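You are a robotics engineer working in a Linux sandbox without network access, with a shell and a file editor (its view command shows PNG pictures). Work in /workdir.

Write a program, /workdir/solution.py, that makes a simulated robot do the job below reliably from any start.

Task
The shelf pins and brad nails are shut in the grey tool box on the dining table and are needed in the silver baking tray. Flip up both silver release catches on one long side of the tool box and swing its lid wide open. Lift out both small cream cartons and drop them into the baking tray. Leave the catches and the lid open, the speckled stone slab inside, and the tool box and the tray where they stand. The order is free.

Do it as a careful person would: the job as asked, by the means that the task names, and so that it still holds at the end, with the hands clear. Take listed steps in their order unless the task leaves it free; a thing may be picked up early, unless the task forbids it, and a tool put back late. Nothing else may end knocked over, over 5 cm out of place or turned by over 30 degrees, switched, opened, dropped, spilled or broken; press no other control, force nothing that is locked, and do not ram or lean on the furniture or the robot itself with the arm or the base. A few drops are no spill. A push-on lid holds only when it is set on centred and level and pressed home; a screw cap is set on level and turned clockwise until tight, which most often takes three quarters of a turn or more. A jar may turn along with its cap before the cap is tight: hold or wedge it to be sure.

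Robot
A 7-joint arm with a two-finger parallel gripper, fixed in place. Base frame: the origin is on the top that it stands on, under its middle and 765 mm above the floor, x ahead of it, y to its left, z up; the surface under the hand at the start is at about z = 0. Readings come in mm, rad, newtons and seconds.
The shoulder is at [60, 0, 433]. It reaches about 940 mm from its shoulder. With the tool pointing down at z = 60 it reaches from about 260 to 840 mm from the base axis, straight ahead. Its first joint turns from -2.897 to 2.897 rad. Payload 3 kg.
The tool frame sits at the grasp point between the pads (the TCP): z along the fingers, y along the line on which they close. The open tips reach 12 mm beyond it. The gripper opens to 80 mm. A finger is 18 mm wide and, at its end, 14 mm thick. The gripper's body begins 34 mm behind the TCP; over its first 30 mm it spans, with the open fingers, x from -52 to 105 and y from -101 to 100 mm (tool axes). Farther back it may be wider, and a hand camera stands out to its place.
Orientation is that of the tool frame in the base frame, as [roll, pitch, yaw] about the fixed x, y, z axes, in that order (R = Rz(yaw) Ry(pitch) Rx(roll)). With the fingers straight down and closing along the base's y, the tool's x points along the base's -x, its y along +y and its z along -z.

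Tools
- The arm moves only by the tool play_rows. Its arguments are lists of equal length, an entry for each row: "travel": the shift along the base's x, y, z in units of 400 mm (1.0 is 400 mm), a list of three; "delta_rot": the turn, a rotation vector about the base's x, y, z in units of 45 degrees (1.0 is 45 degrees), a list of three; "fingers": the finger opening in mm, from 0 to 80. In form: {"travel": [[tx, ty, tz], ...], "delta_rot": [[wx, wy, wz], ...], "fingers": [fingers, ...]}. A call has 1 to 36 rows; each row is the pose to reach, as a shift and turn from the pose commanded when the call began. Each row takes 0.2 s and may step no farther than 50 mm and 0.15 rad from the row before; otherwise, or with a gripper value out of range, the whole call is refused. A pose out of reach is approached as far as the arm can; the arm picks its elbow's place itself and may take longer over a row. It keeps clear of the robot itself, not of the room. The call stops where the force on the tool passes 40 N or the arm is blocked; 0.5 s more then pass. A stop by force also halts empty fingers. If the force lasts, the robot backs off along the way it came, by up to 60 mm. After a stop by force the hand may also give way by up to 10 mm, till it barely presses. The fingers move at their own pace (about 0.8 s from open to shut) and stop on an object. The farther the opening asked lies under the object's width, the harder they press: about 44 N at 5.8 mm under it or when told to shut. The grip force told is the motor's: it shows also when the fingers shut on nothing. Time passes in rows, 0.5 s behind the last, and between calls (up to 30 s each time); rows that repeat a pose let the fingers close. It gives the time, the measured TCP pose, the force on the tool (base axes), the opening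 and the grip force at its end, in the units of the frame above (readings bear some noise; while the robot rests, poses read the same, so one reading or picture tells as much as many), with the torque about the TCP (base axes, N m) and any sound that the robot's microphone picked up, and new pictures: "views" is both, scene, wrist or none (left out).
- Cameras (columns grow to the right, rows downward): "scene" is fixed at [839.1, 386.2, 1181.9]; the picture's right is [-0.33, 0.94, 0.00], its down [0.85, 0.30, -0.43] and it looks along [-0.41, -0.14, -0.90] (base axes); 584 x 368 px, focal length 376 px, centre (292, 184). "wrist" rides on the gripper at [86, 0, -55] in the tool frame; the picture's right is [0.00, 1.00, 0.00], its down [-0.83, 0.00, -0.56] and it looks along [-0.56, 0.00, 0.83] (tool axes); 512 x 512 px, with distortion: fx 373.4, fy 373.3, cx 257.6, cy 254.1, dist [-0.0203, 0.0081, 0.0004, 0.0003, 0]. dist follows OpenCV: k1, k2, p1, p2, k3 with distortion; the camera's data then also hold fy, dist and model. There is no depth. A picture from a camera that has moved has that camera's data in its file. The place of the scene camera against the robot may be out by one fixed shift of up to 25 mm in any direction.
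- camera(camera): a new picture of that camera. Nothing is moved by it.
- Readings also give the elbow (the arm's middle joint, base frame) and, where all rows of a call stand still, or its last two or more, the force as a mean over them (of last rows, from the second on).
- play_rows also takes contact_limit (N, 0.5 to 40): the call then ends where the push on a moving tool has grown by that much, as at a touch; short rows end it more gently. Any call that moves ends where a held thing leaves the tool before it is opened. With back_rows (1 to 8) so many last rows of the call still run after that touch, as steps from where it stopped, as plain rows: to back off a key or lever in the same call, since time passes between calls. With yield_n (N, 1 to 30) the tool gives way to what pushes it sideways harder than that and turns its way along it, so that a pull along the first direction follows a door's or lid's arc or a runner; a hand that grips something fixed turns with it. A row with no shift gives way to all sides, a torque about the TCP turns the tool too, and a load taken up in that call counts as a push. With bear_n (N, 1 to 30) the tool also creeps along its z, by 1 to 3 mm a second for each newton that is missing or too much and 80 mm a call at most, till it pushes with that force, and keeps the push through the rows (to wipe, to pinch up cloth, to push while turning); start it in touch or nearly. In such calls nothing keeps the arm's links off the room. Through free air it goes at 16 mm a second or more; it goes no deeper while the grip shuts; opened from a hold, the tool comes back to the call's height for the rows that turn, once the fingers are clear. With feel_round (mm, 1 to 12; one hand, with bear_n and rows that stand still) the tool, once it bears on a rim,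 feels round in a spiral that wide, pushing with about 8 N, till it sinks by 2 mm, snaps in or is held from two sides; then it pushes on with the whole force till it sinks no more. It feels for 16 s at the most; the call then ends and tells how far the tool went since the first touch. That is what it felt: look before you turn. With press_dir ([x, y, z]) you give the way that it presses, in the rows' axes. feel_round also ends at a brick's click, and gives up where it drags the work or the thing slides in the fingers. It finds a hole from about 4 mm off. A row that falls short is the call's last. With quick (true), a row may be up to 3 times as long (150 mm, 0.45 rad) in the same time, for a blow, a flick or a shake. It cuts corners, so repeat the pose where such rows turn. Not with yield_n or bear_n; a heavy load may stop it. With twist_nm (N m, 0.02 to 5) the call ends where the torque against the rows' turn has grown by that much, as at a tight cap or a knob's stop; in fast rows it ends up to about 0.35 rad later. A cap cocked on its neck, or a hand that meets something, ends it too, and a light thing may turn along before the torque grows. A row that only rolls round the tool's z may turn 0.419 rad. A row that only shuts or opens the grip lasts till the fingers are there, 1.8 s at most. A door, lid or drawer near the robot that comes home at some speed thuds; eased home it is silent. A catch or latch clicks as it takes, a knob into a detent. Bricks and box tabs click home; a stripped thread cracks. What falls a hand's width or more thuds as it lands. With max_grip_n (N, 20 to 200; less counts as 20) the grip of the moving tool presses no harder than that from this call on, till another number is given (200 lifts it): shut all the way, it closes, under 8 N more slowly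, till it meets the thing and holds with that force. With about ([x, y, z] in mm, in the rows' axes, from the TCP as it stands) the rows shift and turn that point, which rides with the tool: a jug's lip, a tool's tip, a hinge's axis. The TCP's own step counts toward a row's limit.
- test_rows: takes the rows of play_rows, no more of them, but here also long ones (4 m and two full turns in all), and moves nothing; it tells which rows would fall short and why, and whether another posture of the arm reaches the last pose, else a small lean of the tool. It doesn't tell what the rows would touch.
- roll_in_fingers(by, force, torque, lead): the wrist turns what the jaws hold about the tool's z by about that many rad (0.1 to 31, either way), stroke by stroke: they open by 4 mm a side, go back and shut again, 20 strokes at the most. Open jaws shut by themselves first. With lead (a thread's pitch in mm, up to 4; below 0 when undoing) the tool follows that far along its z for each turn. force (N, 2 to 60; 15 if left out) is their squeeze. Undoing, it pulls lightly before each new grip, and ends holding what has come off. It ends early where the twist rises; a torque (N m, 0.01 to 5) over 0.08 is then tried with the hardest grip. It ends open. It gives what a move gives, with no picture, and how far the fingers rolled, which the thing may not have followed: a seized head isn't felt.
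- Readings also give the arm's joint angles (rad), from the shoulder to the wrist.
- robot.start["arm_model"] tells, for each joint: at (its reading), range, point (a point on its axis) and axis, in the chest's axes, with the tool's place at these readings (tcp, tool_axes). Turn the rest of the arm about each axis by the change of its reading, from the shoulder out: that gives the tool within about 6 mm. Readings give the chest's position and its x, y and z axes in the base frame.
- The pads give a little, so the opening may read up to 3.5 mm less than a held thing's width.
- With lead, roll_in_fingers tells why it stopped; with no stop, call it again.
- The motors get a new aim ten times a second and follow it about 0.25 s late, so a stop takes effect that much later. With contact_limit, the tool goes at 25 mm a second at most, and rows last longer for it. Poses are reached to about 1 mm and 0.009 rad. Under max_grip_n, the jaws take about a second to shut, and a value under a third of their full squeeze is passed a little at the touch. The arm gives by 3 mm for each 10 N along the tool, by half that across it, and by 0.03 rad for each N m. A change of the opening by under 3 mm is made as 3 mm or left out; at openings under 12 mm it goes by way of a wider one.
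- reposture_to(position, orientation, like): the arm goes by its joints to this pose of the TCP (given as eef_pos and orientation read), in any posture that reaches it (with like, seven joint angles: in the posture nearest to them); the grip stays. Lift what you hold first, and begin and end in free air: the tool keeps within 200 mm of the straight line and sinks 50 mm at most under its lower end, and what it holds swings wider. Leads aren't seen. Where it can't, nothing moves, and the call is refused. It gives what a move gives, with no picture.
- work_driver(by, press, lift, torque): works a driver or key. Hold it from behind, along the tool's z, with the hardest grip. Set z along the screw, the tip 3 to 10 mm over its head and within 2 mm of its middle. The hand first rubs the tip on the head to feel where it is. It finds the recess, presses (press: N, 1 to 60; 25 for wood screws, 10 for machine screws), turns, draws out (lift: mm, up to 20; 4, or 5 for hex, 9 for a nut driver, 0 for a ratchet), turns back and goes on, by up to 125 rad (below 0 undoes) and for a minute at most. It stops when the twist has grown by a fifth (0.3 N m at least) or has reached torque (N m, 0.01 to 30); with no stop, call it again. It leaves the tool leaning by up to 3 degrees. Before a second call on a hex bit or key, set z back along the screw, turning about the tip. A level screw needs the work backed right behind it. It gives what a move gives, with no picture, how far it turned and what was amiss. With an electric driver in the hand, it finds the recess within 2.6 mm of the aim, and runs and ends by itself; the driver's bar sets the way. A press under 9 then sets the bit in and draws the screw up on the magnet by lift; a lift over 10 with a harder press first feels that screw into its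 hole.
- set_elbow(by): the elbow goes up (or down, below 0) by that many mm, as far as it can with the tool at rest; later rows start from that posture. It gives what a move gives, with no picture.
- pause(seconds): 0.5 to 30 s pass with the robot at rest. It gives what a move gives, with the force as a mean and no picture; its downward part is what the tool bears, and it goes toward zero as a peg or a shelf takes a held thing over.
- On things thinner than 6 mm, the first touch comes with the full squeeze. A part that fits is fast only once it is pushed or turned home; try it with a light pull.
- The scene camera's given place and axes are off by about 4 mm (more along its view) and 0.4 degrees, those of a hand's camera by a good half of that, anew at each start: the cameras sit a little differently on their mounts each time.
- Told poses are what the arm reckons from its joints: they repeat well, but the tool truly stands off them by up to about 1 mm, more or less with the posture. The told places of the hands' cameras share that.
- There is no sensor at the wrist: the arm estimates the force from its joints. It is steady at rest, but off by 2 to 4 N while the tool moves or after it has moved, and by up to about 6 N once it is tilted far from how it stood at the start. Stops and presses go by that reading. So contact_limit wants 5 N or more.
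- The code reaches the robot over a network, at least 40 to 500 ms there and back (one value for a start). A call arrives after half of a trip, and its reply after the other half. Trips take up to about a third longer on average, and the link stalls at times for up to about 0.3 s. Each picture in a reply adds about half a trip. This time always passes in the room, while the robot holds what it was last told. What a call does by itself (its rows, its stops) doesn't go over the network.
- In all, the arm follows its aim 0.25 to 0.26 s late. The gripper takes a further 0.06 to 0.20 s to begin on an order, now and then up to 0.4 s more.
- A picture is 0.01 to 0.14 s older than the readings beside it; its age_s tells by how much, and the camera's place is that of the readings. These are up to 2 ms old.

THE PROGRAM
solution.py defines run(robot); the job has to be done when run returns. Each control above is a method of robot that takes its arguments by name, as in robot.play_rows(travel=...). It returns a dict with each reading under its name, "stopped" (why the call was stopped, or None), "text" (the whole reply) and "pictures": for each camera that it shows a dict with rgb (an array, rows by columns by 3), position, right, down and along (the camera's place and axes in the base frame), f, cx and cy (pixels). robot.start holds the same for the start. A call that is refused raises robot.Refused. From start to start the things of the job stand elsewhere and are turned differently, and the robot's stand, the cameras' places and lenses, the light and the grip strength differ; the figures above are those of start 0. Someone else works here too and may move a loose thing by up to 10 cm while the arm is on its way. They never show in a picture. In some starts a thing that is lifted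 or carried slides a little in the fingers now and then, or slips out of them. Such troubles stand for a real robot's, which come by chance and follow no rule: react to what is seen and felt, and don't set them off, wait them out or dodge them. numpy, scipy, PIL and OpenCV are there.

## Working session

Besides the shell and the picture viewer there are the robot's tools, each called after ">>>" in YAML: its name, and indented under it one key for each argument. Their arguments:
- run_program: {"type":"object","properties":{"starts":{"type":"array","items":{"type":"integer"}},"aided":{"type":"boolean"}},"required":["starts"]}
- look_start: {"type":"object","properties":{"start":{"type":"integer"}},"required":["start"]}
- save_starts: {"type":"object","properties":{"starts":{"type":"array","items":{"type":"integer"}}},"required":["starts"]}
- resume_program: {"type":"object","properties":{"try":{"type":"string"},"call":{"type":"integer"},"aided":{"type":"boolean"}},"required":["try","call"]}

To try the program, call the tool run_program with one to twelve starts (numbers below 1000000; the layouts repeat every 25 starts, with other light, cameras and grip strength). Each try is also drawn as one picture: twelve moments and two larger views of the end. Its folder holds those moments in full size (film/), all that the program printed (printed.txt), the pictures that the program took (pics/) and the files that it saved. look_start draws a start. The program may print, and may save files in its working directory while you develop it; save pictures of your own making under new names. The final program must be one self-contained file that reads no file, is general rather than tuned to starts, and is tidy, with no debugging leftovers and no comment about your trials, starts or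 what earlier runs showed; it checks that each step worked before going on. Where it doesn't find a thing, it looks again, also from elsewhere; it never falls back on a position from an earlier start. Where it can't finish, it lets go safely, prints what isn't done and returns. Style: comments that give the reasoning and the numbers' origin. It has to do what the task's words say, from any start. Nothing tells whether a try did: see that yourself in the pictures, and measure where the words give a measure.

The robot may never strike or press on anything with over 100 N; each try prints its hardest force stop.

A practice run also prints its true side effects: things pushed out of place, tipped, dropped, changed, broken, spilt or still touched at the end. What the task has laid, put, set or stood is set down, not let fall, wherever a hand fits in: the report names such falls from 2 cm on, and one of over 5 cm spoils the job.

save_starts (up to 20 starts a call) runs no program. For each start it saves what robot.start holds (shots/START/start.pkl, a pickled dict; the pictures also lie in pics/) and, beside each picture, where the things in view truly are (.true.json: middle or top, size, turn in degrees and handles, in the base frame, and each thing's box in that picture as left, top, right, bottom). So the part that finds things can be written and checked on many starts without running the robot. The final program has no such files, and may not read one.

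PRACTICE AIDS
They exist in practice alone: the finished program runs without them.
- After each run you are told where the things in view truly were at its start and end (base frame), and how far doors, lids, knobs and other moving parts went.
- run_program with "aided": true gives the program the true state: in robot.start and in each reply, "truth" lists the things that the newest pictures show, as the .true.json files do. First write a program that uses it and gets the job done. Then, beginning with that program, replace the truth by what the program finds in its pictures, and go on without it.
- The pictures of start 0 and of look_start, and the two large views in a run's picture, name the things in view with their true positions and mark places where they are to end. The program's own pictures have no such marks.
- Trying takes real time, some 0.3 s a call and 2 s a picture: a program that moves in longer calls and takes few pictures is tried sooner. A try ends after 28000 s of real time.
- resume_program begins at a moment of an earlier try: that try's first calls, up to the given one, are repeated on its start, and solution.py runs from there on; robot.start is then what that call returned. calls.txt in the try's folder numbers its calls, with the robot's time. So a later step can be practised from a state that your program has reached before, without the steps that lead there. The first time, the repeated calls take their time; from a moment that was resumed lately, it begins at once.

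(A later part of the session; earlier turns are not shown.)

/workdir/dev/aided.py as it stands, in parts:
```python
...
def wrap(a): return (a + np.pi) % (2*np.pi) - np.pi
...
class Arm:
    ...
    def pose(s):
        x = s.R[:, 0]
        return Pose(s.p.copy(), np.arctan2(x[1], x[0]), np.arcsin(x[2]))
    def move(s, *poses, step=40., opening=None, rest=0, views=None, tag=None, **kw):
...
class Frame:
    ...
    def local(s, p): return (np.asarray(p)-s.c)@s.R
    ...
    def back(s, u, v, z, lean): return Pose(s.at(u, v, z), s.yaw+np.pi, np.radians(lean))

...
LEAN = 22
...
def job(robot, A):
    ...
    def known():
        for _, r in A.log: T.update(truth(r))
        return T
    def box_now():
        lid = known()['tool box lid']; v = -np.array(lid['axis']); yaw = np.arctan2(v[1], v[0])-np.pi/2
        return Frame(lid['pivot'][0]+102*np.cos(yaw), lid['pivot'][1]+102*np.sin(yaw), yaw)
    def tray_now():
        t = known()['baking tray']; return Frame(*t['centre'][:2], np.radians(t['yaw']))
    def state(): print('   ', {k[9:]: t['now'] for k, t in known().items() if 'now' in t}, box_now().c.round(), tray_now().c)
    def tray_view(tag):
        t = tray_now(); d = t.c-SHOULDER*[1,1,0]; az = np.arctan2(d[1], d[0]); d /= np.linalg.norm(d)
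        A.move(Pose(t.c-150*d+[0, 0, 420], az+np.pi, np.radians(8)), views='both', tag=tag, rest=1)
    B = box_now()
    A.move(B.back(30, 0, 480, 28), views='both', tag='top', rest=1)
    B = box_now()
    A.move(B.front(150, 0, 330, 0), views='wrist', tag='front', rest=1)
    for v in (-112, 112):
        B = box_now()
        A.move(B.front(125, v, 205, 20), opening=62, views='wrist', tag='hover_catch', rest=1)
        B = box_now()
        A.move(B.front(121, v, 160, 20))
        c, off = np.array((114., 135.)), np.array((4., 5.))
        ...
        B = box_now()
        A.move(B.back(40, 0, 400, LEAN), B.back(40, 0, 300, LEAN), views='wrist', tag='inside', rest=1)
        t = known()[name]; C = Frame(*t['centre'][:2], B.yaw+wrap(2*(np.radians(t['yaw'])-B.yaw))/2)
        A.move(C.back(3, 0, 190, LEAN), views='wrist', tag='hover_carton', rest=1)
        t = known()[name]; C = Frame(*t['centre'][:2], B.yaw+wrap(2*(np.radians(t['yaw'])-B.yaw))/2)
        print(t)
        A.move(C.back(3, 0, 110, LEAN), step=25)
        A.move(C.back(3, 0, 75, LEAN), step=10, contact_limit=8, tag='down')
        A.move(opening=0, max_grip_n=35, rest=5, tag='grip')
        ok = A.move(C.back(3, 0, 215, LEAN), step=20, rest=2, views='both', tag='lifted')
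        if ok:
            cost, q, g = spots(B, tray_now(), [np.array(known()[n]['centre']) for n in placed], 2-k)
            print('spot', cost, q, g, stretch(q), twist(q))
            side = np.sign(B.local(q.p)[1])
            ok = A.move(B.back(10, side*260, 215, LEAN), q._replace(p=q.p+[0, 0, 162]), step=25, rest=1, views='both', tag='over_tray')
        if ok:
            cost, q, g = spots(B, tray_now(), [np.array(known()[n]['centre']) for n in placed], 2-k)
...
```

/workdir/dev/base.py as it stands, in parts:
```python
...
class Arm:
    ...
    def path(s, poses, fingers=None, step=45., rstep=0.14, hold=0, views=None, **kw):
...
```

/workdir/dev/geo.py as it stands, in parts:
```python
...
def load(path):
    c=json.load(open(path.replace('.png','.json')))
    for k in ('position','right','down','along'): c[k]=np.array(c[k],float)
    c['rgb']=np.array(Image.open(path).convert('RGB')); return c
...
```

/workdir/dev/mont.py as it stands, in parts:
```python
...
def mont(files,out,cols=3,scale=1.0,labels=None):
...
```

```bash
cd /workdir; for d in $(ls -d runs/* | tail -n 2); do echo $d; cut -c1-200 $d/printed.txt | grep -v '^None'; done
```

```text
runs/008_start0
top t=2.4 p=[619.8, 64.8, 479.6] F=[-1.0, 2.0, 0.2] gap=80.0 gf=0.1 q=[0.377, 0.386, -0.354, 1.4, 0.147, 1.871, 0.017]  
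front t=7.1 p=[716.0, 65.4, 360.1] F=[-0.7, -1.0, 0.0] gap=80.0 gf=0.1 q=[0.182, 0.365, -0.075, 1.78, -0.047, 0.927, -2.381]  
front t=8.9 p=[740.0, 64.8, 329.8] F=[-1.3, 0.7, 1.6] gap=80.0 gf=0.1 q=[0.056, 0.508, 0.047, 1.618, -0.03, 1.019, -3.03]  
hover_catch t=10.8 p=[714.8, -46.7, 204.8] F=[-0.6, 0.7, 0.8] gap=62.0 gf=0.1 q=[-0.079, 0.812, 0.019, 1.393, -0.04, 1.285, -3.185]  
down t=13.2 p=[707.7, -46.7, 139.5] F=[-0.4, 1.7, 1.7] gap=62.0 gf=0.2 q=[-0.063, 0.902, -0.002, 1.414, -0.026, 1.173, -3.192]  
pinch t=16.4 p=[707.6, -46.4, 140.1] F=[-0.4, -0.3, 1.7] gap=40.0 gf=18.0 q=[-0.065, 0.902, -0.002, 1.414, -0.024, 1.175, -3.192]  
arc t=18.4 p=[728.1, -46.5, 129.2] F=[-2.5, 2.8, 0.3] gap=40.0 gf=18.1 q=[-0.066, 0.995, 0.003, 1.269, -0.026, 1.229, -3.192]  
arc t=20.4 p=[742.7, -46.6, 106.8] F=[0.4, 2.1, 2.1] gap=40.0 gf=17.9 q=[-0.068, 1.101, 0.009, 1.133, -0.03, 1.258, -3.19]  
arc t=22.4 p=[741.0, -47.1, 80.7] F=[5.3, 3.3, 0.7] gap=40.0 gf=18.8 q=[-0.072, 1.152, 0.01, 1.11, -0.031, 1.229, -3.189]  
release t=24.6 p=[740.2, -47.1, 80.1] F=[-0.3, 1.7, 1.7] gap=62.0 gf=0.1 q=[-0.072, 1.152, 0.012, 1.11, -0.033, 1.23, -3.189]  ['heard: click']
front t=27.2 p=[739.3, 65.3, 330.2] F=[-0.1, -0.4, 0.3] gap=80.0 gf=0.0 q=[0.045, 0.506, 0.061, 1.62, -0.037, 1.019, -3.025]  
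    {'left catch': 99.9, 'right catch': 0.0, 'lid': -0.0} [590.  65.   0.] [526. 611.   0.]
hover_catch t=29.1 p=[714.8, 177.1, 204.9] F=[-0.1, 0.2, -2.0] gap=62.3 gf=0.2 q=[0.157, 0.89, 0.126, 1.26, -0.016, 1.335, -2.883]  
down t=31.6 p=[707.9, 176.6, 140.1] F=[-0.3, 0.9, 0.5] gap=62.3 gf=0.1 q=[0.154, 0.976, 0.129, 1.285, -0.03, 1.225, -2.883]  
pinch t=34.8 p=[707.7, 177.1, 140.0] F=[-0.9, 0.4, 1.1] gap=40.0 gf=18.0 q=[0.154, 0.976, 0.131, 1.286, -0.03, 1.223, -2.883]  
arc t=36.8 p=[727.9, 176.8, 129.3] F=[-3.9, 0.1, -0.7] gap=40.0 gf=18.1 q=[0.155, 1.08, 0.129, 1.119, -0.033, 1.29, -2.889]  
arc t=38.8 p=[742.4, 176.8, 106.5] F=[0.2, -0.1, 2.5] gap=40.0 gf=18.1 q=[0.162, 1.201, 0.127, 0.955, -0.04, 1.332, -2.896]  
arc t=40.8 p=[740.7, 177.3, 79.5] F=[1.0, -0.2, 1.2] gap=40.0 gf=17.9 q=[0.166, 1.257, 0.127, 0.922, -0.045, 1.307, -2.897]  
release t=42.4 p=[740.6, 177.0, 81.2] F=[-1.6, 1.6, -0.2] gap=62.0 gf=0.1 q=[0.164, 1.251, 0.127, 0.925, -0.045, 1.307, -2.897]  ['heard: click']
front t=45.0 p=[739.5, 65.3, 330.6] F=[-0.4, 0.1, 0.8] gap=80.0 gf=0.1 q=[0.019, 0.503, 0.091, 1.627, -0.052, 1.011, -3.018]  
    {'left catch': 100.0, 'right catch': 99.9, 'lid': -0.0} [590.  65.   0.] [526. 611.   0.]
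hover_lip t=46.6 p=[711.4, 65.1, 205.2] F=[0.5, 1.3, 0.3] gap=80.0 gf=0.1 q=[0.04, 0.925, 0.075, 1.19, -0.019, 1.511, -3.04]  
down t=49.1 p=[705.6, 64.8, 138.3] F=[-1.3, 0.9, 0.9] gap=80.0 gf=0.0 q=[0.035, 1.018, 0.082, 1.208, -0.031, 1.403, -3.037]  
pinch t=51.5 p=[705.7, 65.1, 138.4] F=[-0.8, 0.8, 0.3] gap=69.8 gf=26.7 q=[0.031, 1.018, 0.084, 1.206, -0.026, 1.405, -3.042]  
lid t=52.7 p=[704.6, 65.2, 152.7] F=[2.4, 2.4, -2.4] gap=69.8 gf=26.2 q=[0.03, 0.986, 0.086, 1.227, -0.028, 1.415, -3.035]  
lid t=54.9 p=[672.7, 65.5, 244.2] F=[0.1, 1.4, -4.0] gap=69.8 gf=26.5 q=[0.033, 0.724, 0.079, 1.443, -0.003, 1.463, -3.035]  
lid t=57.3 p=[591.3, 65.3, 319.4] F=[-1.6, 1.4, -1.4] gap=69.8 gf=25.9 q=[0.012, 0.379, 0.103, 1.805, 0.017, 1.45, -3.03]  
lid t=59.4 p=[520.4, 65.5, 342.2] F=[-1.0, 1.5, -1.2] gap=69.8 gf=26.3 q=[0.003, 0.152, 0.117, 2.072, 0.042, 1.408, -3.033]  
lid t=61.0 p=[464.3, 65.5, 342.1] F=[-2.1, 3.8, 3.5] gap=69.8 gf=26.1 q=[0.007, -0.003, 0.124, 2.271, 0.063, 1.363, -3.037]  
lid t=62.2 p=[438.5, 65.4, 337.1] F=[-1.9, 2.5, -0.2] gap=69.8 gf=27.0 q=[0.012, -0.068, 0.126, 2.365, 0.075, 1.333, -3.042]  
release t=63.8 p=[438.5, 65.4, 337.1] F=[0.1, 0.4, 1.1] gap=80.0 gf=0.1 q=[0.012, -0.068, 0.126, 2.363, 0.075, 1.333, -3.042]  
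top t=68.4 p=[620.4, 64.7, 461.4] F=[-0.9, -0.1, -0.7] gap=80.0 gf=0.1 q=[0.07, 0.051, 0.098, 1.923, -0.183, 1.213, -1.271]  
top t=71.6 p=[620.1, 64.9, 480.2] F=[-2.0, 1.1, 1.0] gap=80.0 gf=0.2 q=[0.096, 0.37, 0.002, 1.396, 0.045, 1.868, 0.094]  
    {'left catch': 100.0, 'right catch': 100.0, 'lid': 105.0} [590.  65.   0.] [526. 611.   0.]
tray t=75.0 p=[434.7, 492.1, 420.1] F=[-0.1, 1.6, 1.8] gap=80.0 gf=0.2 q=[0.576, 0.326, 0.396, 1.662, -0.122, 1.316, 0.08]  
inside t=79.0 p=[630.0, 65.4, 299.9] F=[-0.1, 0.6, 0.4] gap=80.0 gf=0.0 q=[0.091, 0.443, 0.012, 1.754, 0.037, 1.328, 0.086]  
hover_carton t=80.6 p=[592.3, 134.7, 190.1] F=[-1.1, 1.3, 0.0] gap=80.0 gf=0.0 q=[0.197, 0.552, 0.028, 1.904, 0.08, 1.065, 0.169]  
{'name': 'shelf pin box', 'centre': [590.0, 134.0, 54.0], 'size': [100.0, 65.0, 60.0], 'yaw': 0.0, 'tilt': 0, 'foot_top_z': [24.0, 84.0]}
down t=84.1 p=[592.8, 134.5, 75.3] F=[-0.7, -0.6, 1.5] gap=80.0 gf=0.0 q=[0.197, 0.798, 0.03, 1.833, 0.082, 0.888, 0.155]  
grip t=86.3 p=[593.1, 134.0, 75.7] F=[0.0, 1.2, 1.6] gap=63.5 gf=33.5 q=[0.197, 0.798, 0.028, 1.833, 0.082, 0.888, 0.157]  
lifted t=88.7 p=[592.3, 134.6, 215.2] F=[-0.1, 1.5, -0.1] gap=63.5 gf=33.3 q=[0.194, 0.504, 0.031, 1.904, 0.079, 1.11, 0.175]  
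spot 14.463605416195339 Pose(p=array([404.19961976, 589.44385534,  53.        ]), heading=np.float64(3.07177948351002), lean=np.float64(0.3839724354387525)) 88.724609603309 656.5228229063954 (np.float
over_tray t=94.1 p=[404.4, 589.4, 215.3] F=[-0.2, 0.1, -0.7] gap=63.5 gf=33.5 q=[0.768, 0.799, 0.253, 1.454, 0.166, 1.11, 0.946]  
set t=98.6 p=[404.9, 589.8, 55.7] F=[0.5, -0.1, 2.5] gap=63.5 gf=33.3 q=[0.803, 1.121, 0.227, 1.314, 0.145, 0.935, 0.895] stopped in row 5: the force on the tool changed by as much as was asked; the c
release t=100.0 p=[404.9, 589.8, 55.7] F=[0.8, 0.4, 2.0] gap=80.0 gf=0.2 q=[0.803, 1.121, 0.227, 1.314, 0.145, 0.935, 0.895]  
above_placed t=101.8 p=[404.3, 589.4, 230.5] F=[0.3, 0.4, 1.1] gap=80.0 gf=0.2 q=[0.768, 0.775, 0.255, 1.456, 0.168, 1.131, 0.951]  
tray t=105.8 p=[433.9, 491.4, 420.2] F=[-0.7, 1.3, 0.5] gap=80.0 gf=0.1 q=[0.623, 0.321, 0.34, 1.662, -0.101, 1.319, 0.066]  
    {'left catch': 100.0, 'right catch': 100.0, 'lid': 105.0} [590.  65.   0.] [526. 611.   0.]
inside t=109.7 p=[629.0, 64.2, 300.0] F=[-0.4, 1.4, -1.3] gap=80.0 gf=0.1 q=[0.134, 0.438, -0.037, 1.761, 0.051, 1.323, 0.075]  
hover_carton t=111.4 p=[592.0, -5.6, 189.9] F=[-1.4, 0.7, 0.3] gap=80.0 gf=0.0 q=[0.061, 0.517, -0.073, 1.965, 0.035, 1.045, -0.035]  
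{'name': 'brad nail box', 'centre': [590.0, -5.0, 54.0], 'size': [100.0, 65.0, 60.0], 'yaw': 0.0, 'tilt': 0, 'foot_top_z': [24.0, 84.0]}
down t=114.8 p=[592.7, -5.4, 74.6] F=[0.8, 0.7, 0.2] gap=80.0 gf=0.0 q=[0.068, 0.771, -0.077, 1.894, 0.068, 0.864, -0.054]  
grip t=117.2 p=[592.6, -5.2, 74.7] F=[-0.2, 1.3, 1.3] gap=63.5 gf=34.4 q=[0.068, 0.771, -0.077, 1.895, 0.07, 0.864, -0.056]  
lifted t=119.6 p=[591.9, -5.4, 215.2] F=[-1.8, 1.0, -0.6] gap=63.5 gf=33.7 q=[0.079, 0.468, -0.093, 1.967, 0.04, 1.093, -0.04]  
spot 52.40124757298705 Pose(p=array([543.85858679, 579.67794902,  53.        ]), heading=np.float64(-0.06981317007977318), lean=np.float64(0.3839724354387525)) 75.241176309638 658.1183243069864 (np.fl
over_tray t=124.5 p=[584.8, 388.6, 215.0] F=[-0.5, 1.4, 0.0] gap=63.5 gf=34.7 q=[0.525, 0.82, 0.171, 1.361, -0.166, 1.358, -0.033]  
over_tray t=128.9 p=[543.2, 579.3, 215.1] F=[-1.2, 0.0, -2.5] gap=63.5 gf=35.1 q=[0.621, 0.864, 0.393, 1.443, -0.869, 0.826, -1.625]  
set t=133.3 p=[543.1, 579.8, 54.9] F=[0.2, 1.3, -0.2] gap=63.5 gf=35.1 q=[0.707, 1.194, 0.279, 1.246, -0.962, 0.681, -1.529] stopped in row 5: the force on the tool changed by as much as was asked; th
release t=134.7 p=[543.1, 579.7, 54.9] F=[0.1, 0.8, -0.2] gap=80.0 gf=0.0 q=[0.707, 1.194, 0.279, 1.246, -0.962, 0.681, -1.529]  
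above_placed t=136.5 p=[543.1, 579.8, 229.9] F=[-1.9, 0.1, 0.0] gap=80.0 gf=0.1 q=[0.63, 0.838, 0.389, 1.445, -0.843, 0.846, -1.644]  
tray t=142.4 p=[435.2, 490.8, 419.9] F=[-0.6, 1.4, -0.7] gap=80.0 gf=0.1 q=[0.614, 0.321, 0.349, 1.662, -0.105, 1.318, 0.065]  
    {'left catch': 100.0, 'right catch': 100.0, 'lid': 105.0} [590.  65.   0.] [526. 611.   0.]
{'shelf pin box': {'name': 'shelf pin box', 'centre': [402.0, 589.0, 34.0], 'size': [100.0, 65.0, 60.0], 'yaw': -4.0, 'tilt': 0, 'foot_top_z': [4.0, 64.0]}, 'brad nail box': {'name': 'brad nail box', 
runs/008_start6
top t=2.2 p=[440.7, 150.4, 479.9] F=[-0.9, -1.4, 2.8] gap=80.0 gf=0.1 q=[0.321, -0.155, -0.017, 2.079, 0.138, 1.682, 0.286]  
front t=7.0 p=[537.1, 150.0, 360.1] F=[-1.1, 0.0, 0.3] gap=80.0 gf=0.1 q=[0.449, -0.075, -0.124, 2.37, -0.129, 0.794, -2.103]  
front t=8.8 p=[560.7, 149.6, 330.2] F=[-0.2, -0.8, -1.4] gap=80.0 gf=0.0 q=[0.435, 0.056, -0.143, 2.283, 0.01, 0.799, -2.857]  
hover_catch t=10.7 p=[535.2, 38.2, 205.0] F=[-1.3, -0.6, 2.1] gap=62.1 gf=0.0 q=[0.323, 0.349, -0.25, 2.217, 0.136, 0.934, -3.17]  
down t=13.3 p=[528.3, 38.0, 139.8] F=[-1.8, 0.1, 0.8] gap=62.1 gf=0.1 q=[0.291, 0.487, -0.206, 2.22, 0.178, 0.798, -3.199]  
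pinch t=16.1 p=[528.5, 37.7, 139.9] F=[-0.5, 0.3, 1.9] gap=40.0 gf=19.6 q=[0.291, 0.487, -0.208, 2.22, 0.178, 0.798, -3.199]  
arc t=18.1 p=[548.8, 37.7, 129.4] F=[-2.6, -1.9, 1.7] gap=40.0 gf=20.2 q=[0.274, 0.553, -0.195, 2.136, 0.18, 0.82, -3.201]  
arc t=20.2 p=[563.2, 38.1, 106.5] F=[0.4, 0.9, 2.6] gap=40.0 gf=19.0 q=[0.278, 0.637, -0.201, 2.066, 0.208, 0.808, -3.218]  
arc t=22.2 p=[562.4, 37.8, 81.1] F=[3.4, 0.8, 0.2] gap=40.0 gf=19.6 q=[0.262, 0.696, -0.182, 2.046, 0.216, 0.768, -3.224]  
release t=23.9 p=[561.1, 37.9, 80.9] F=[-0.9, 0.1, 0.3] gap=62.1 gf=0.0 q=[0.262, 0.695, -0.182, 2.051, 0.216, 0.764, -3.224]  ['heard: click']
front t=26.5 p=[560.4, 150.0, 330.1] F=[-0.4, 0.7, -2.0] gap=80.0 gf=0.1 q=[0.459, 0.058, -0.169, 2.279, 0.014, 0.806, -2.861]  
    {'left catch': 99.9, 'right catch': 0.0, 'lid': -0.0} [411. 150.   0.] [333. 510.   0.]
hover_catch t=28.4 p=[535.9, 262.1, 204.2] F=[-0.3, 0.2, -0.8] gap=61.8 gf=0.1 q=[0.527, 0.48, -0.07, 1.988, 0.22, 1.0, -2.831]  
down t=31.0 p=[528.4, 262.0, 140.1] F=[-1.0, 0.7, -0.1] gap=61.8 gf=0.0 q=[0.511, 0.599, -0.04, 1.995, 0.236, 0.873, -2.848]  
pinch t=33.8 p=[528.4, 261.7, 140.1] F=[-1.3, 0.4, 0.0] gap=40.0 gf=19.7 q=[0.51, 0.597, -0.04, 1.997, 0.236, 0.873, -2.85]  
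arc t=35.8 p=[548.7, 262.0, 128.9] F=[-2.2, 0.2, 2.9] gap=40.0 gf=19.9 q=[0.518, 0.665, -0.066, 1.908, 0.25, 0.906, -2.869]  
arc t=37.9 p=[563.1, 262.0, 107.0] F=[-0.3, 0.3, 3.8] gap=40.0 gf=19.3 q=[0.503, 0.74, -0.061, 1.838, 0.246, 0.897, -2.876]  
arc t=39.9 p=[562.6, 262.1, 81.2] F=[2.8, 2.2, 1.8] gap=40.0 gf=19.5 q=[0.494, 0.798, -0.049, 1.817, 0.246, 0.859, -2.88]  
release t=41.5 p=[561.2, 262.1, 81.1] F=[0.6, 0.6, 0.5] gap=62.1 gf=0.1 q=[0.496, 0.794, -0.049, 1.824, 0.246, 0.855, -2.88]  ['heard: click']
front t=44.2 p=[560.4, 150.0, 329.6] F=[-1.0, -0.4, -1.3] gap=80.0 gf=0.0 q=[0.463, 0.058, -0.173, 2.281, 0.017, 0.803, -2.862]  
    {'left catch': 100.0, 'right catch': 99.9, 'lid': -0.0} [412. 150.   0.] [333. 510.   0.]
hover_lip t=45.9 p=[533.8, 150.3, 205.4] F=[-0.9, -0.8, 1.1] gap=80.0 gf=0.1 q=[0.421, 0.454, -0.161, 2.032, 0.208, 1.143, -3.019]  
down t=48.5 p=[527.5, 150.0, 138.0] F=[-1.2, -1.1, 0.7] gap=80.0 gf=0.0 q=[0.398, 0.583, -0.126, 2.035, 0.232, 1.012, -3.04]  
pinch t=50.8 p=[527.6, 150.0, 138.1] F=[-1.2, -0.9, 0.8] gap=69.8 gf=32.1 q=[0.398, 0.583, -0.126, 2.035, 0.232, 1.012, -3.04]  
lid t=52.0 p=[526.5, 150.2, 152.1] F=[1.0, 0.0, -3.7] gap=69.8 gf=31.7 q=[0.4, 0.546, -0.127, 2.051, 0.222, 1.025, -3.028]  
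lid t=54.2 p=[494.4, 150.0, 244.0] F=[-0.7, 0.5, -2.8] gap=69.8 gf=31.7 q=[0.436, 0.288, -0.155, 2.173, 0.187, 1.162, -2.981]  
lid t=56.7 p=[413.1, 150.0, 319.3] F=[-0.6, -1.1, -0.5] gap=69.8 gf=31.5 q=[0.459, -0.056, -0.127, 2.405, 0.154, 1.262, -2.89]  
lid t=58.8 p=[341.8, 150.0, 341.8] F=[-2.0, 0.1, -0.1] gap=69.8 gf=31.9 q=[0.478, -0.291, -0.091, 2.594, 0.162, 1.297, -2.824]  
lid t=60.4 p=[286.4, 149.8, 341.5] F=[-0.8, -0.3, 0.3] gap=69.8 gf=32.3 q=[0.504, -0.463, -0.058, 2.747, 0.19, 1.304, -2.775]  
lid t=61.7 p=[260.3, 149.8, 336.5] F=[0.8, -1.6, -1.8] gap=69.8 gf=31.7 q=[0.545, -0.539, -0.065, 2.822, 0.201, 1.297, -2.744]  
release t=63.3 p=[260.4, 149.8, 336.4] F=[-0.1, -0.7, 1.0] gap=80.0 gf=0.1 q=[0.545, -0.538, -0.065, 2.822, 0.201, 1.297, -2.744]  
top t=67.9 p=[442.2, 150.0, 461.2] F=[-1.5, -0.4, -0.1] gap=80.0 gf=0.1 q=[0.199, -0.403, 0.215, 2.391, -0.072, 1.22, -1.082]  
top t=71.2 p=[442.0, 149.8, 480.0] F=[-1.5, -0.4, 0.7] gap=80.0 gf=0.2 q=[-0.003, -0.155, 0.284, 2.072, 0.173, 1.693, 0.246]  
    {'left catch': 100.0, 'right catch': 100.0, 'lid': 105.0} [412. 150.   0.] [333. 510.   0.]
tray t=73.9 p=[261.9, 378.0, 420.1] F=[-0.7, 0.8, 0.4] gap=80.0 gf=0.1 q=[0.372, -0.339, 0.663, 2.358, 0.208, 1.206, -0.178]  
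inside t=77.3 p=[451.7, 150.4, 299.9] F=[-1.7, -0.8, 0.3] gap=80.0 gf=0.0 q=[-0.024, 0.019, 0.346, 2.37, 0.124, 1.122, 0.248]  
hover_carton t=79.0 p=[414.4, 220.1, 190.3] F=[-1.4, -0.9, 0.3] gap=80.0 gf=0.1 q=[0.087, 0.267, 0.4, 2.433, 0.103, 0.806, 0.408]  
{'name': 'shelf pin box', 'centre': [412.0, 220.0, 54.0], 'size': [100.0, 65.0, 60.0], 'yaw': 0.0, 'tilt': 0, 'foot_top_z': [24.0, 84.0]}
down t=82.0 p=[414.4, 219.8, 98.9] F=[-1.2, -1.1, 2.4] gap=80.0 gf=0.1 q=[0.122, 0.532, 0.34, 2.382, -0.017, 0.604, 0.466] stopped in row 3: the force on the tool changed by as much as was asked; the 
grip t=83.8 p=[414.9, 220.0, 98.7] F=[-0.5, 0.8, 1.2] gap=0.0 gf=24.6 q=[0.113, 0.534, 0.347, 2.381, -0.009, 0.604, 0.456]  
lifted t=86.1 p=[415.6, 220.1, 214.6] F=[-1.3, -0.5, 0.2] gap=0.0 gf=25.0 q=[0.047, 0.206, 0.438, 2.431, 0.127, 0.867, 0.394]  
spot 36.49197017339887 Pose(p=array([234.63139465, 558.46253689,  53.        ]), heading=np.float64(4.6774823953448035), lean=np.float64(0.3839724354387525)) 73.635573100551 598.9543419829392 (np.floa
over_tray t=91.2 p=[235.2, 558.1, 214.2] F=[0.2, 0.1, 0.9] gap=0.0 gf=25.1 q=[0.73, 0.723, 0.661, 1.724, -0.51, 1.271, 0.068]  
set t=96.0 p=[235.3, 558.7, 44.6] F=[-1.1, 0.2, -0.5] gap=0.0 gf=25.3 q=[0.836, 1.058, 0.52, 1.599, -0.658, 1.07, 0.133]  
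release t=98.0 p=[235.2, 558.5, 44.4] F=[-1.3, 0.2, -0.5] gap=79.7 gf=0.0 q=[0.836, 1.058, 0.52, 1.599, -0.658, 1.07, 0.133]  
above_placed t=99.8 p=[234.9, 558.5, 229.3] F=[-0.6, -1.0, 0.0] gap=79.7 gf=0.0 q=[0.731, 0.695, 0.661, 1.723, -0.487, 1.29, 0.056]  
tray t=103.2 p=[262.5, 377.7, 419.7] F=[-0.5, -0.8, -0.7] gap=79.7 gf=0.0 q=[0.367, -0.342, 0.665, 2.363, 0.216, 1.199, -0.18]  
    {'left catch': 100.0, 'right catch': 100.0, 'lid': 105.0} [412. 150.   0.] [333. 510.   0.]
inside t=106.6 p=[452.1, 150.3, 299.9] F=[-0.5, -0.6, 1.3] gap=79.7 gf=0.2 q=[-0.03, 0.019, 0.349, 2.37, 0.124, 1.122, 0.246]  
hover_carton t=108.3 p=[415.1, 81.3, 189.5] F=[-0.8, -0.4, 1.1] gap=79.7 gf=0.0 q=[-0.084, 0.157, 0.274, 2.58, 0.044, 0.789, 0.157]  
{'name': 'brad nail box', 'centre': [412.0, 81.0, 54.0], 'size': [100.0, 65.0, 60.0], 'yaw': 0.0, 'tilt': 0, 'foot_top_z': [24.0, 84.0]}
down t=111.2 p=[415.7, 81.2, 98.5] F=[-0.4, -0.5, 0.0] gap=79.7 gf=0.0 q=[-0.084, 0.447, 0.244, 2.525, -0.084, 0.562, 0.234] stopped in row 3: the force on the tool changed by as much as was asked; th
grip t=113.1 p=[415.6, 81.2, 98.7] F=[-0.1, -1.0, 1.6] gap=0.0 gf=22.4 q=[-0.082, 0.447, 0.243, 2.524, -0.086, 0.564, 0.237]  
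lifted t=115.3 p=[414.6, 81.0, 215.1] F=[-1.2, 0.2, 0.5] gap=0.0 gf=22.3 q=[-0.126, 0.082, 0.319, 2.581, 0.063, 0.859, 0.145]  
spot 13.940006640597039 Pose(p=array([453.97388414, 535.79378521,  53.        ]), heading=np.float64(3.1066860685499065), lean=np.float64(0.3839724354387525)) 72.79118236751785 648.0985748183577 (np.f
over_tray t=120.5 p=[453.2, 536.0, 214.7] F=[-0.9, -0.8, 0.8] gap=0.0 gf=21.9 q=[0.501, 0.817, 0.466, 1.496, -0.038, 1.138, 0.927]  
set t=125.2 p=[453.8, 535.6, 45.3] F=[-0.5, -0.9, 1.3] gap=0.0 gf=21.9 q=[0.579, 1.148, 0.38, 1.349, -0.084, 0.949, 0.878]  
release t=127.3 p=[453.8, 535.8, 45.2] F=[0.1, -0.7, -0.1] gap=79.7 gf=0.0 q=[0.579, 1.147, 0.379, 1.351, -0.082, 0.948, 0.883]  
above_placed t=129.1 p=[453.7, 535.3, 230.3] F=[0.2, -0.3, -0.1] gap=79.7 gf=0.0 q=[0.494, 0.789, 0.473, 1.501, -0.03, 1.155, 0.932]  
tray t=133.4 p=[261.9, 377.1, 419.5] F=[0.3, 0.5, -0.9] gap=79.7 gf=0.0 q=[0.433, -0.325, 0.606, 2.36, 0.187, 1.203, -0.159]  
    {'left catch': 100.0, 'right catch': 100.0, 'lid': 105.0} [412. 150.   0.] [333. 510.   0.]
{'shelf pin box': {'name': 'shelf pin box', 'centre': [400.0, 158.0, 54.0], 'size': [100.0, 65.0, 60.0], 'yaw': 0.0, 'tilt': 0, 'foot_top_z': [24.0, 84.0]}, 'brad nail box': {'name': 'brad nail box', 
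```

```bash
cd /workdir && cat > dev/logs.py <<'EOF'
import pickle, glob, numpy as np
def log(d): return pickle.load(open(d+'/log.pkl','rb'))
def shots(d,cam='wrist'):
    return [(t,r) for t,r in log(d) if cam in r.get('pictures',{})]
def truth(r): return {t['name']:t for t in r.get('truth',[])}
EOF
cat > /tmp/a.py <<'EOF'
import sys; sys.path.insert(0,'dev')
from logs import *; from mont import mont
S=shots('runs/008_start0')[1:]; S2=shots('runs/008_start6')
S=[S[i] for i in (0,1,2,3,6,7,8,9,10,11,12,13,14)]+[S[-1]]+[s for s in S2 if s[0] in('inside','hover_carton')][2:]
mont([r['pictures']['wrist']['rgb'] for t,r in S],'v/m.png',4,0.85,[str(t) for t,r in S])
EOF
python3 /tmp/a.py
```

```text
(no output)
```

View /workdir/v/m.png

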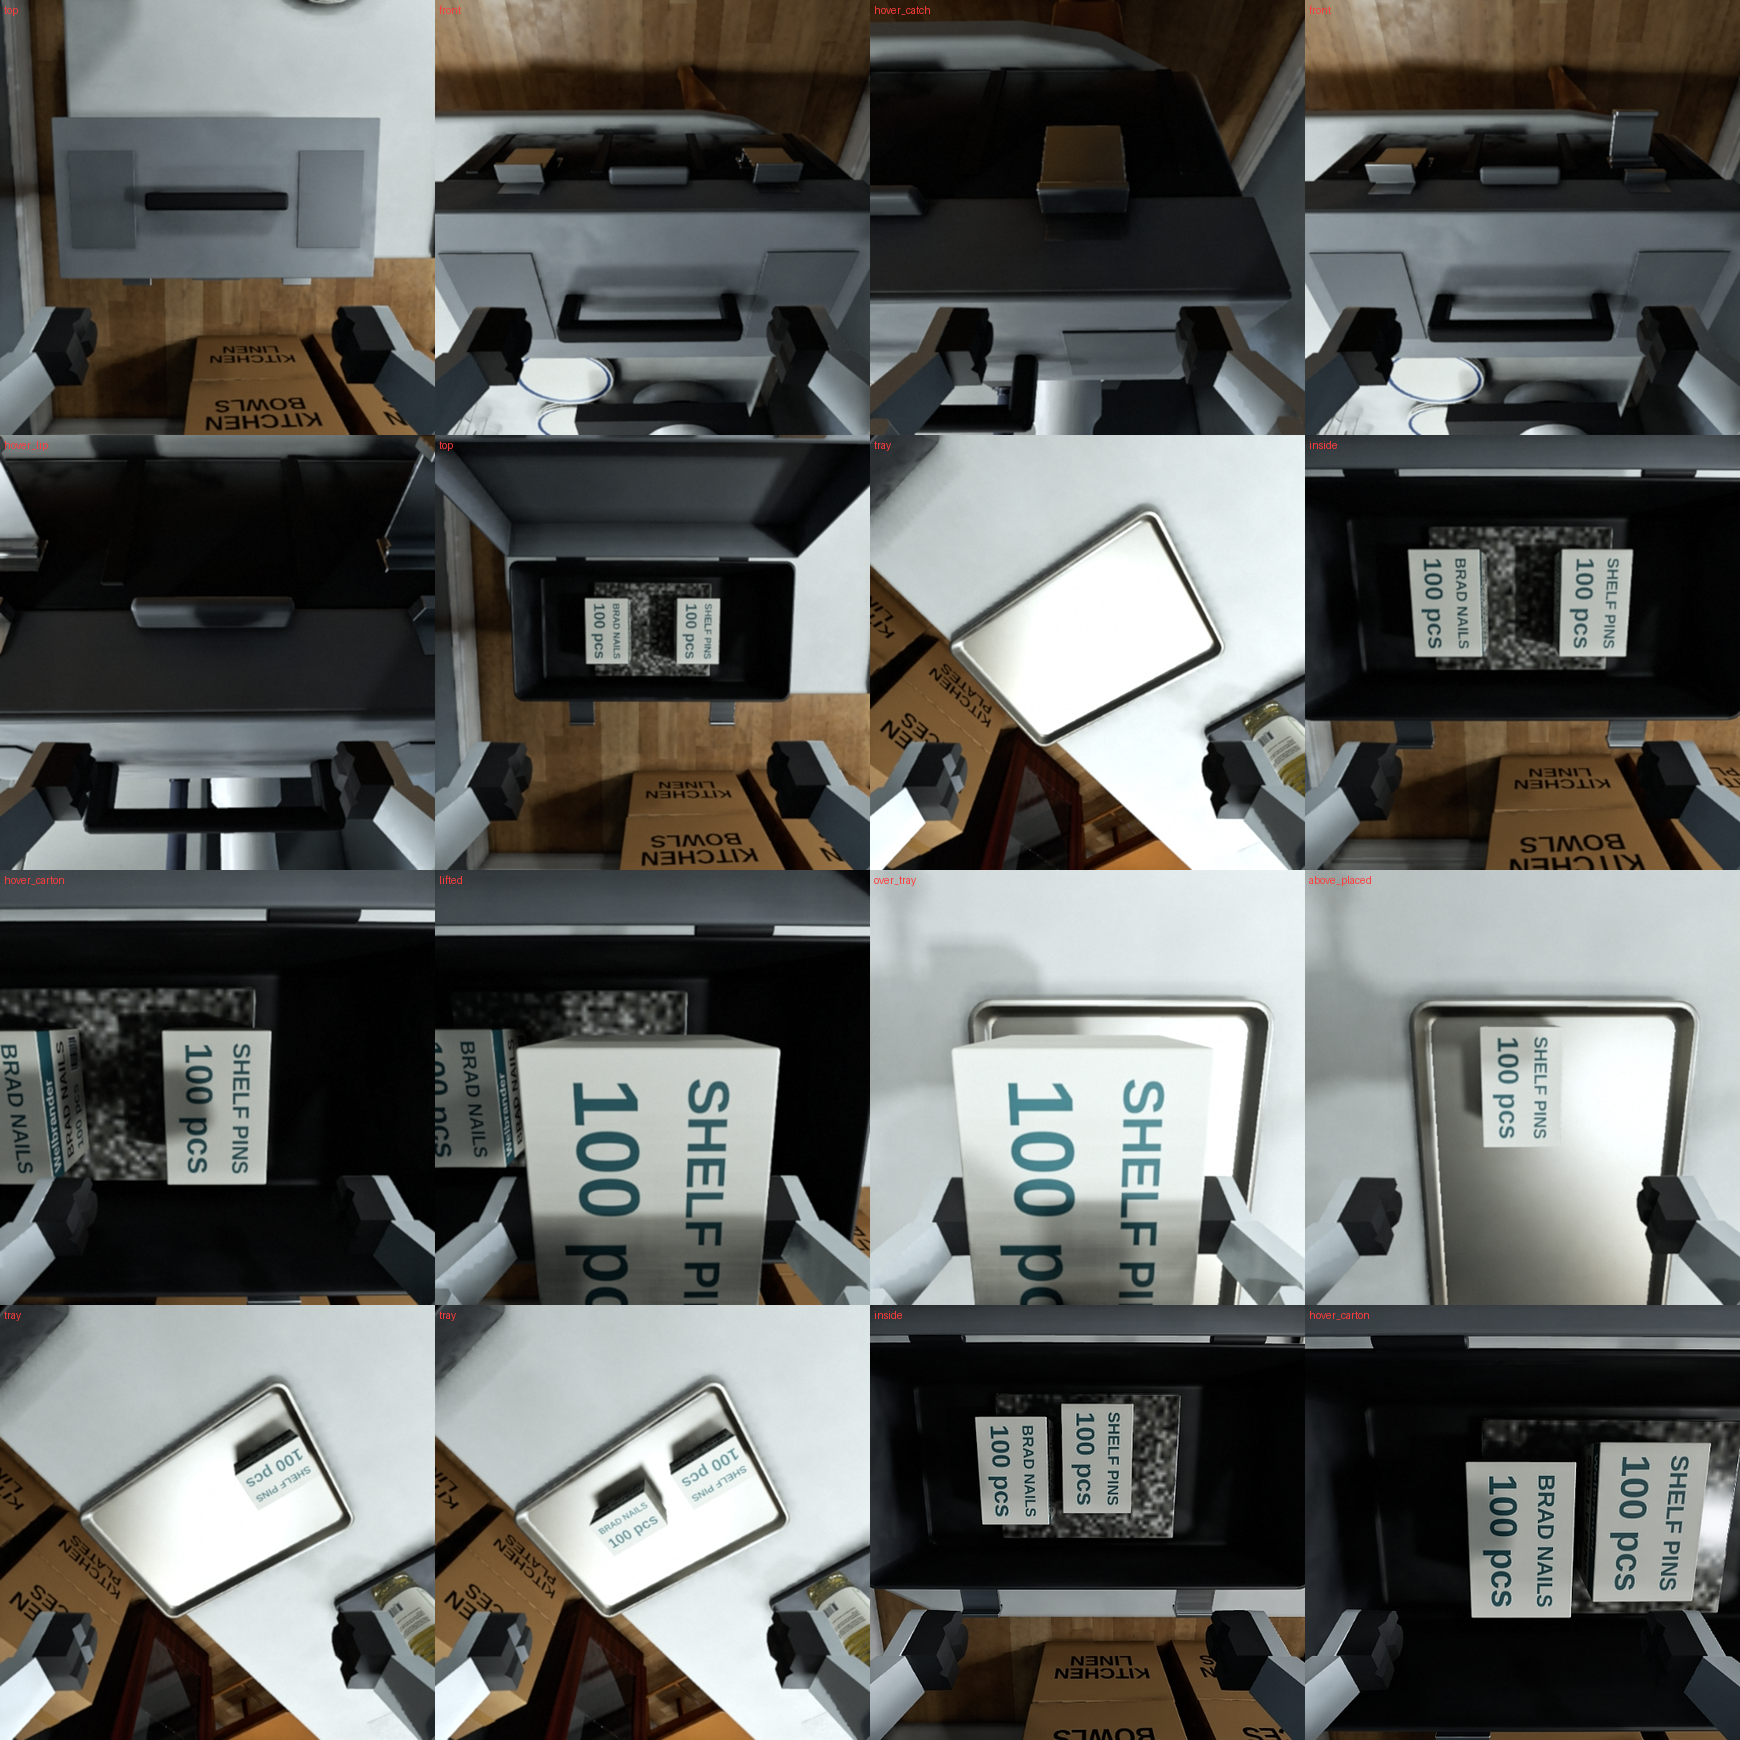

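```bash
cd /workdir && python3 - <<'EOF'
s=open('dev/aided.py').read()
a=s.index("        B = box_now()\n        A.move(B.back(40, 0, 400, LEAN)")
b=s.index("        A.move(opening=0, max_grip_n=35")
s=s[:a]+'''        def carton(n):
            t = known()[n]; return Frame(*t['centre'][:2], B.yaw+wrap(2*(np.radians(t['yaw'])-B.yaw))/2)
        for attempt in range(4):
            B = box_now()
            if attempt == 0: A.move(B.back(40, 0, 400, LEAN))
            A.move(B.back(30, 0, 280, LEAN), views='wrist', tag='inside', rest=1, opening=80)
            C = carton(name); print(known()[name])
            if k == 0:
                O = carton(names[1]); d = C.local(O.c)
                if abs(d[1])-65 < 26:
                    s = -np.sign(d[1])
                    A.move(C.back(-4, -12*s, 112, LEAN), opening=0, step=25, rest=2)
                    A.move(C.back(-4, -12*s, 90, LEAN), step=10, contact_limit=5, tag='touch')
                    z = A.p[2]-2.5
                    A.move(C.back(-4, -12*s, z, LEAN), rest=2, tag='press')
                    A.move(C.back(-4, (-12+35-(abs(d[1])-65))*s, z, LEAN), step=4, rest=1, tag='drag')
                    A.move(A.pose()._replace(p=A.p+[0, 0, 60]))
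                    continue
            A.move(C.back(3, 0, 190, LEAN), views='wrist', tag='hover_carton', rest=1)
            A.move(C.back(3, 0, 112, LEAN), step=25, views='wrist', tag='last_look', rest=1)
            if np.linalg.norm(carton(name).c-C.c) > 3: print('MOVED', name, C.c, carton(name).c); continue
            if A.move(C.back(3, 0, 75, LEAN), step=10, contact_limit=8, tag='down'): break
            print('BLOCKED')
'''+s[b:]
open('dev/aided.py','w').write(s)
EOF
cp dev/aided.py solution.py
```

```text
(no output)
```

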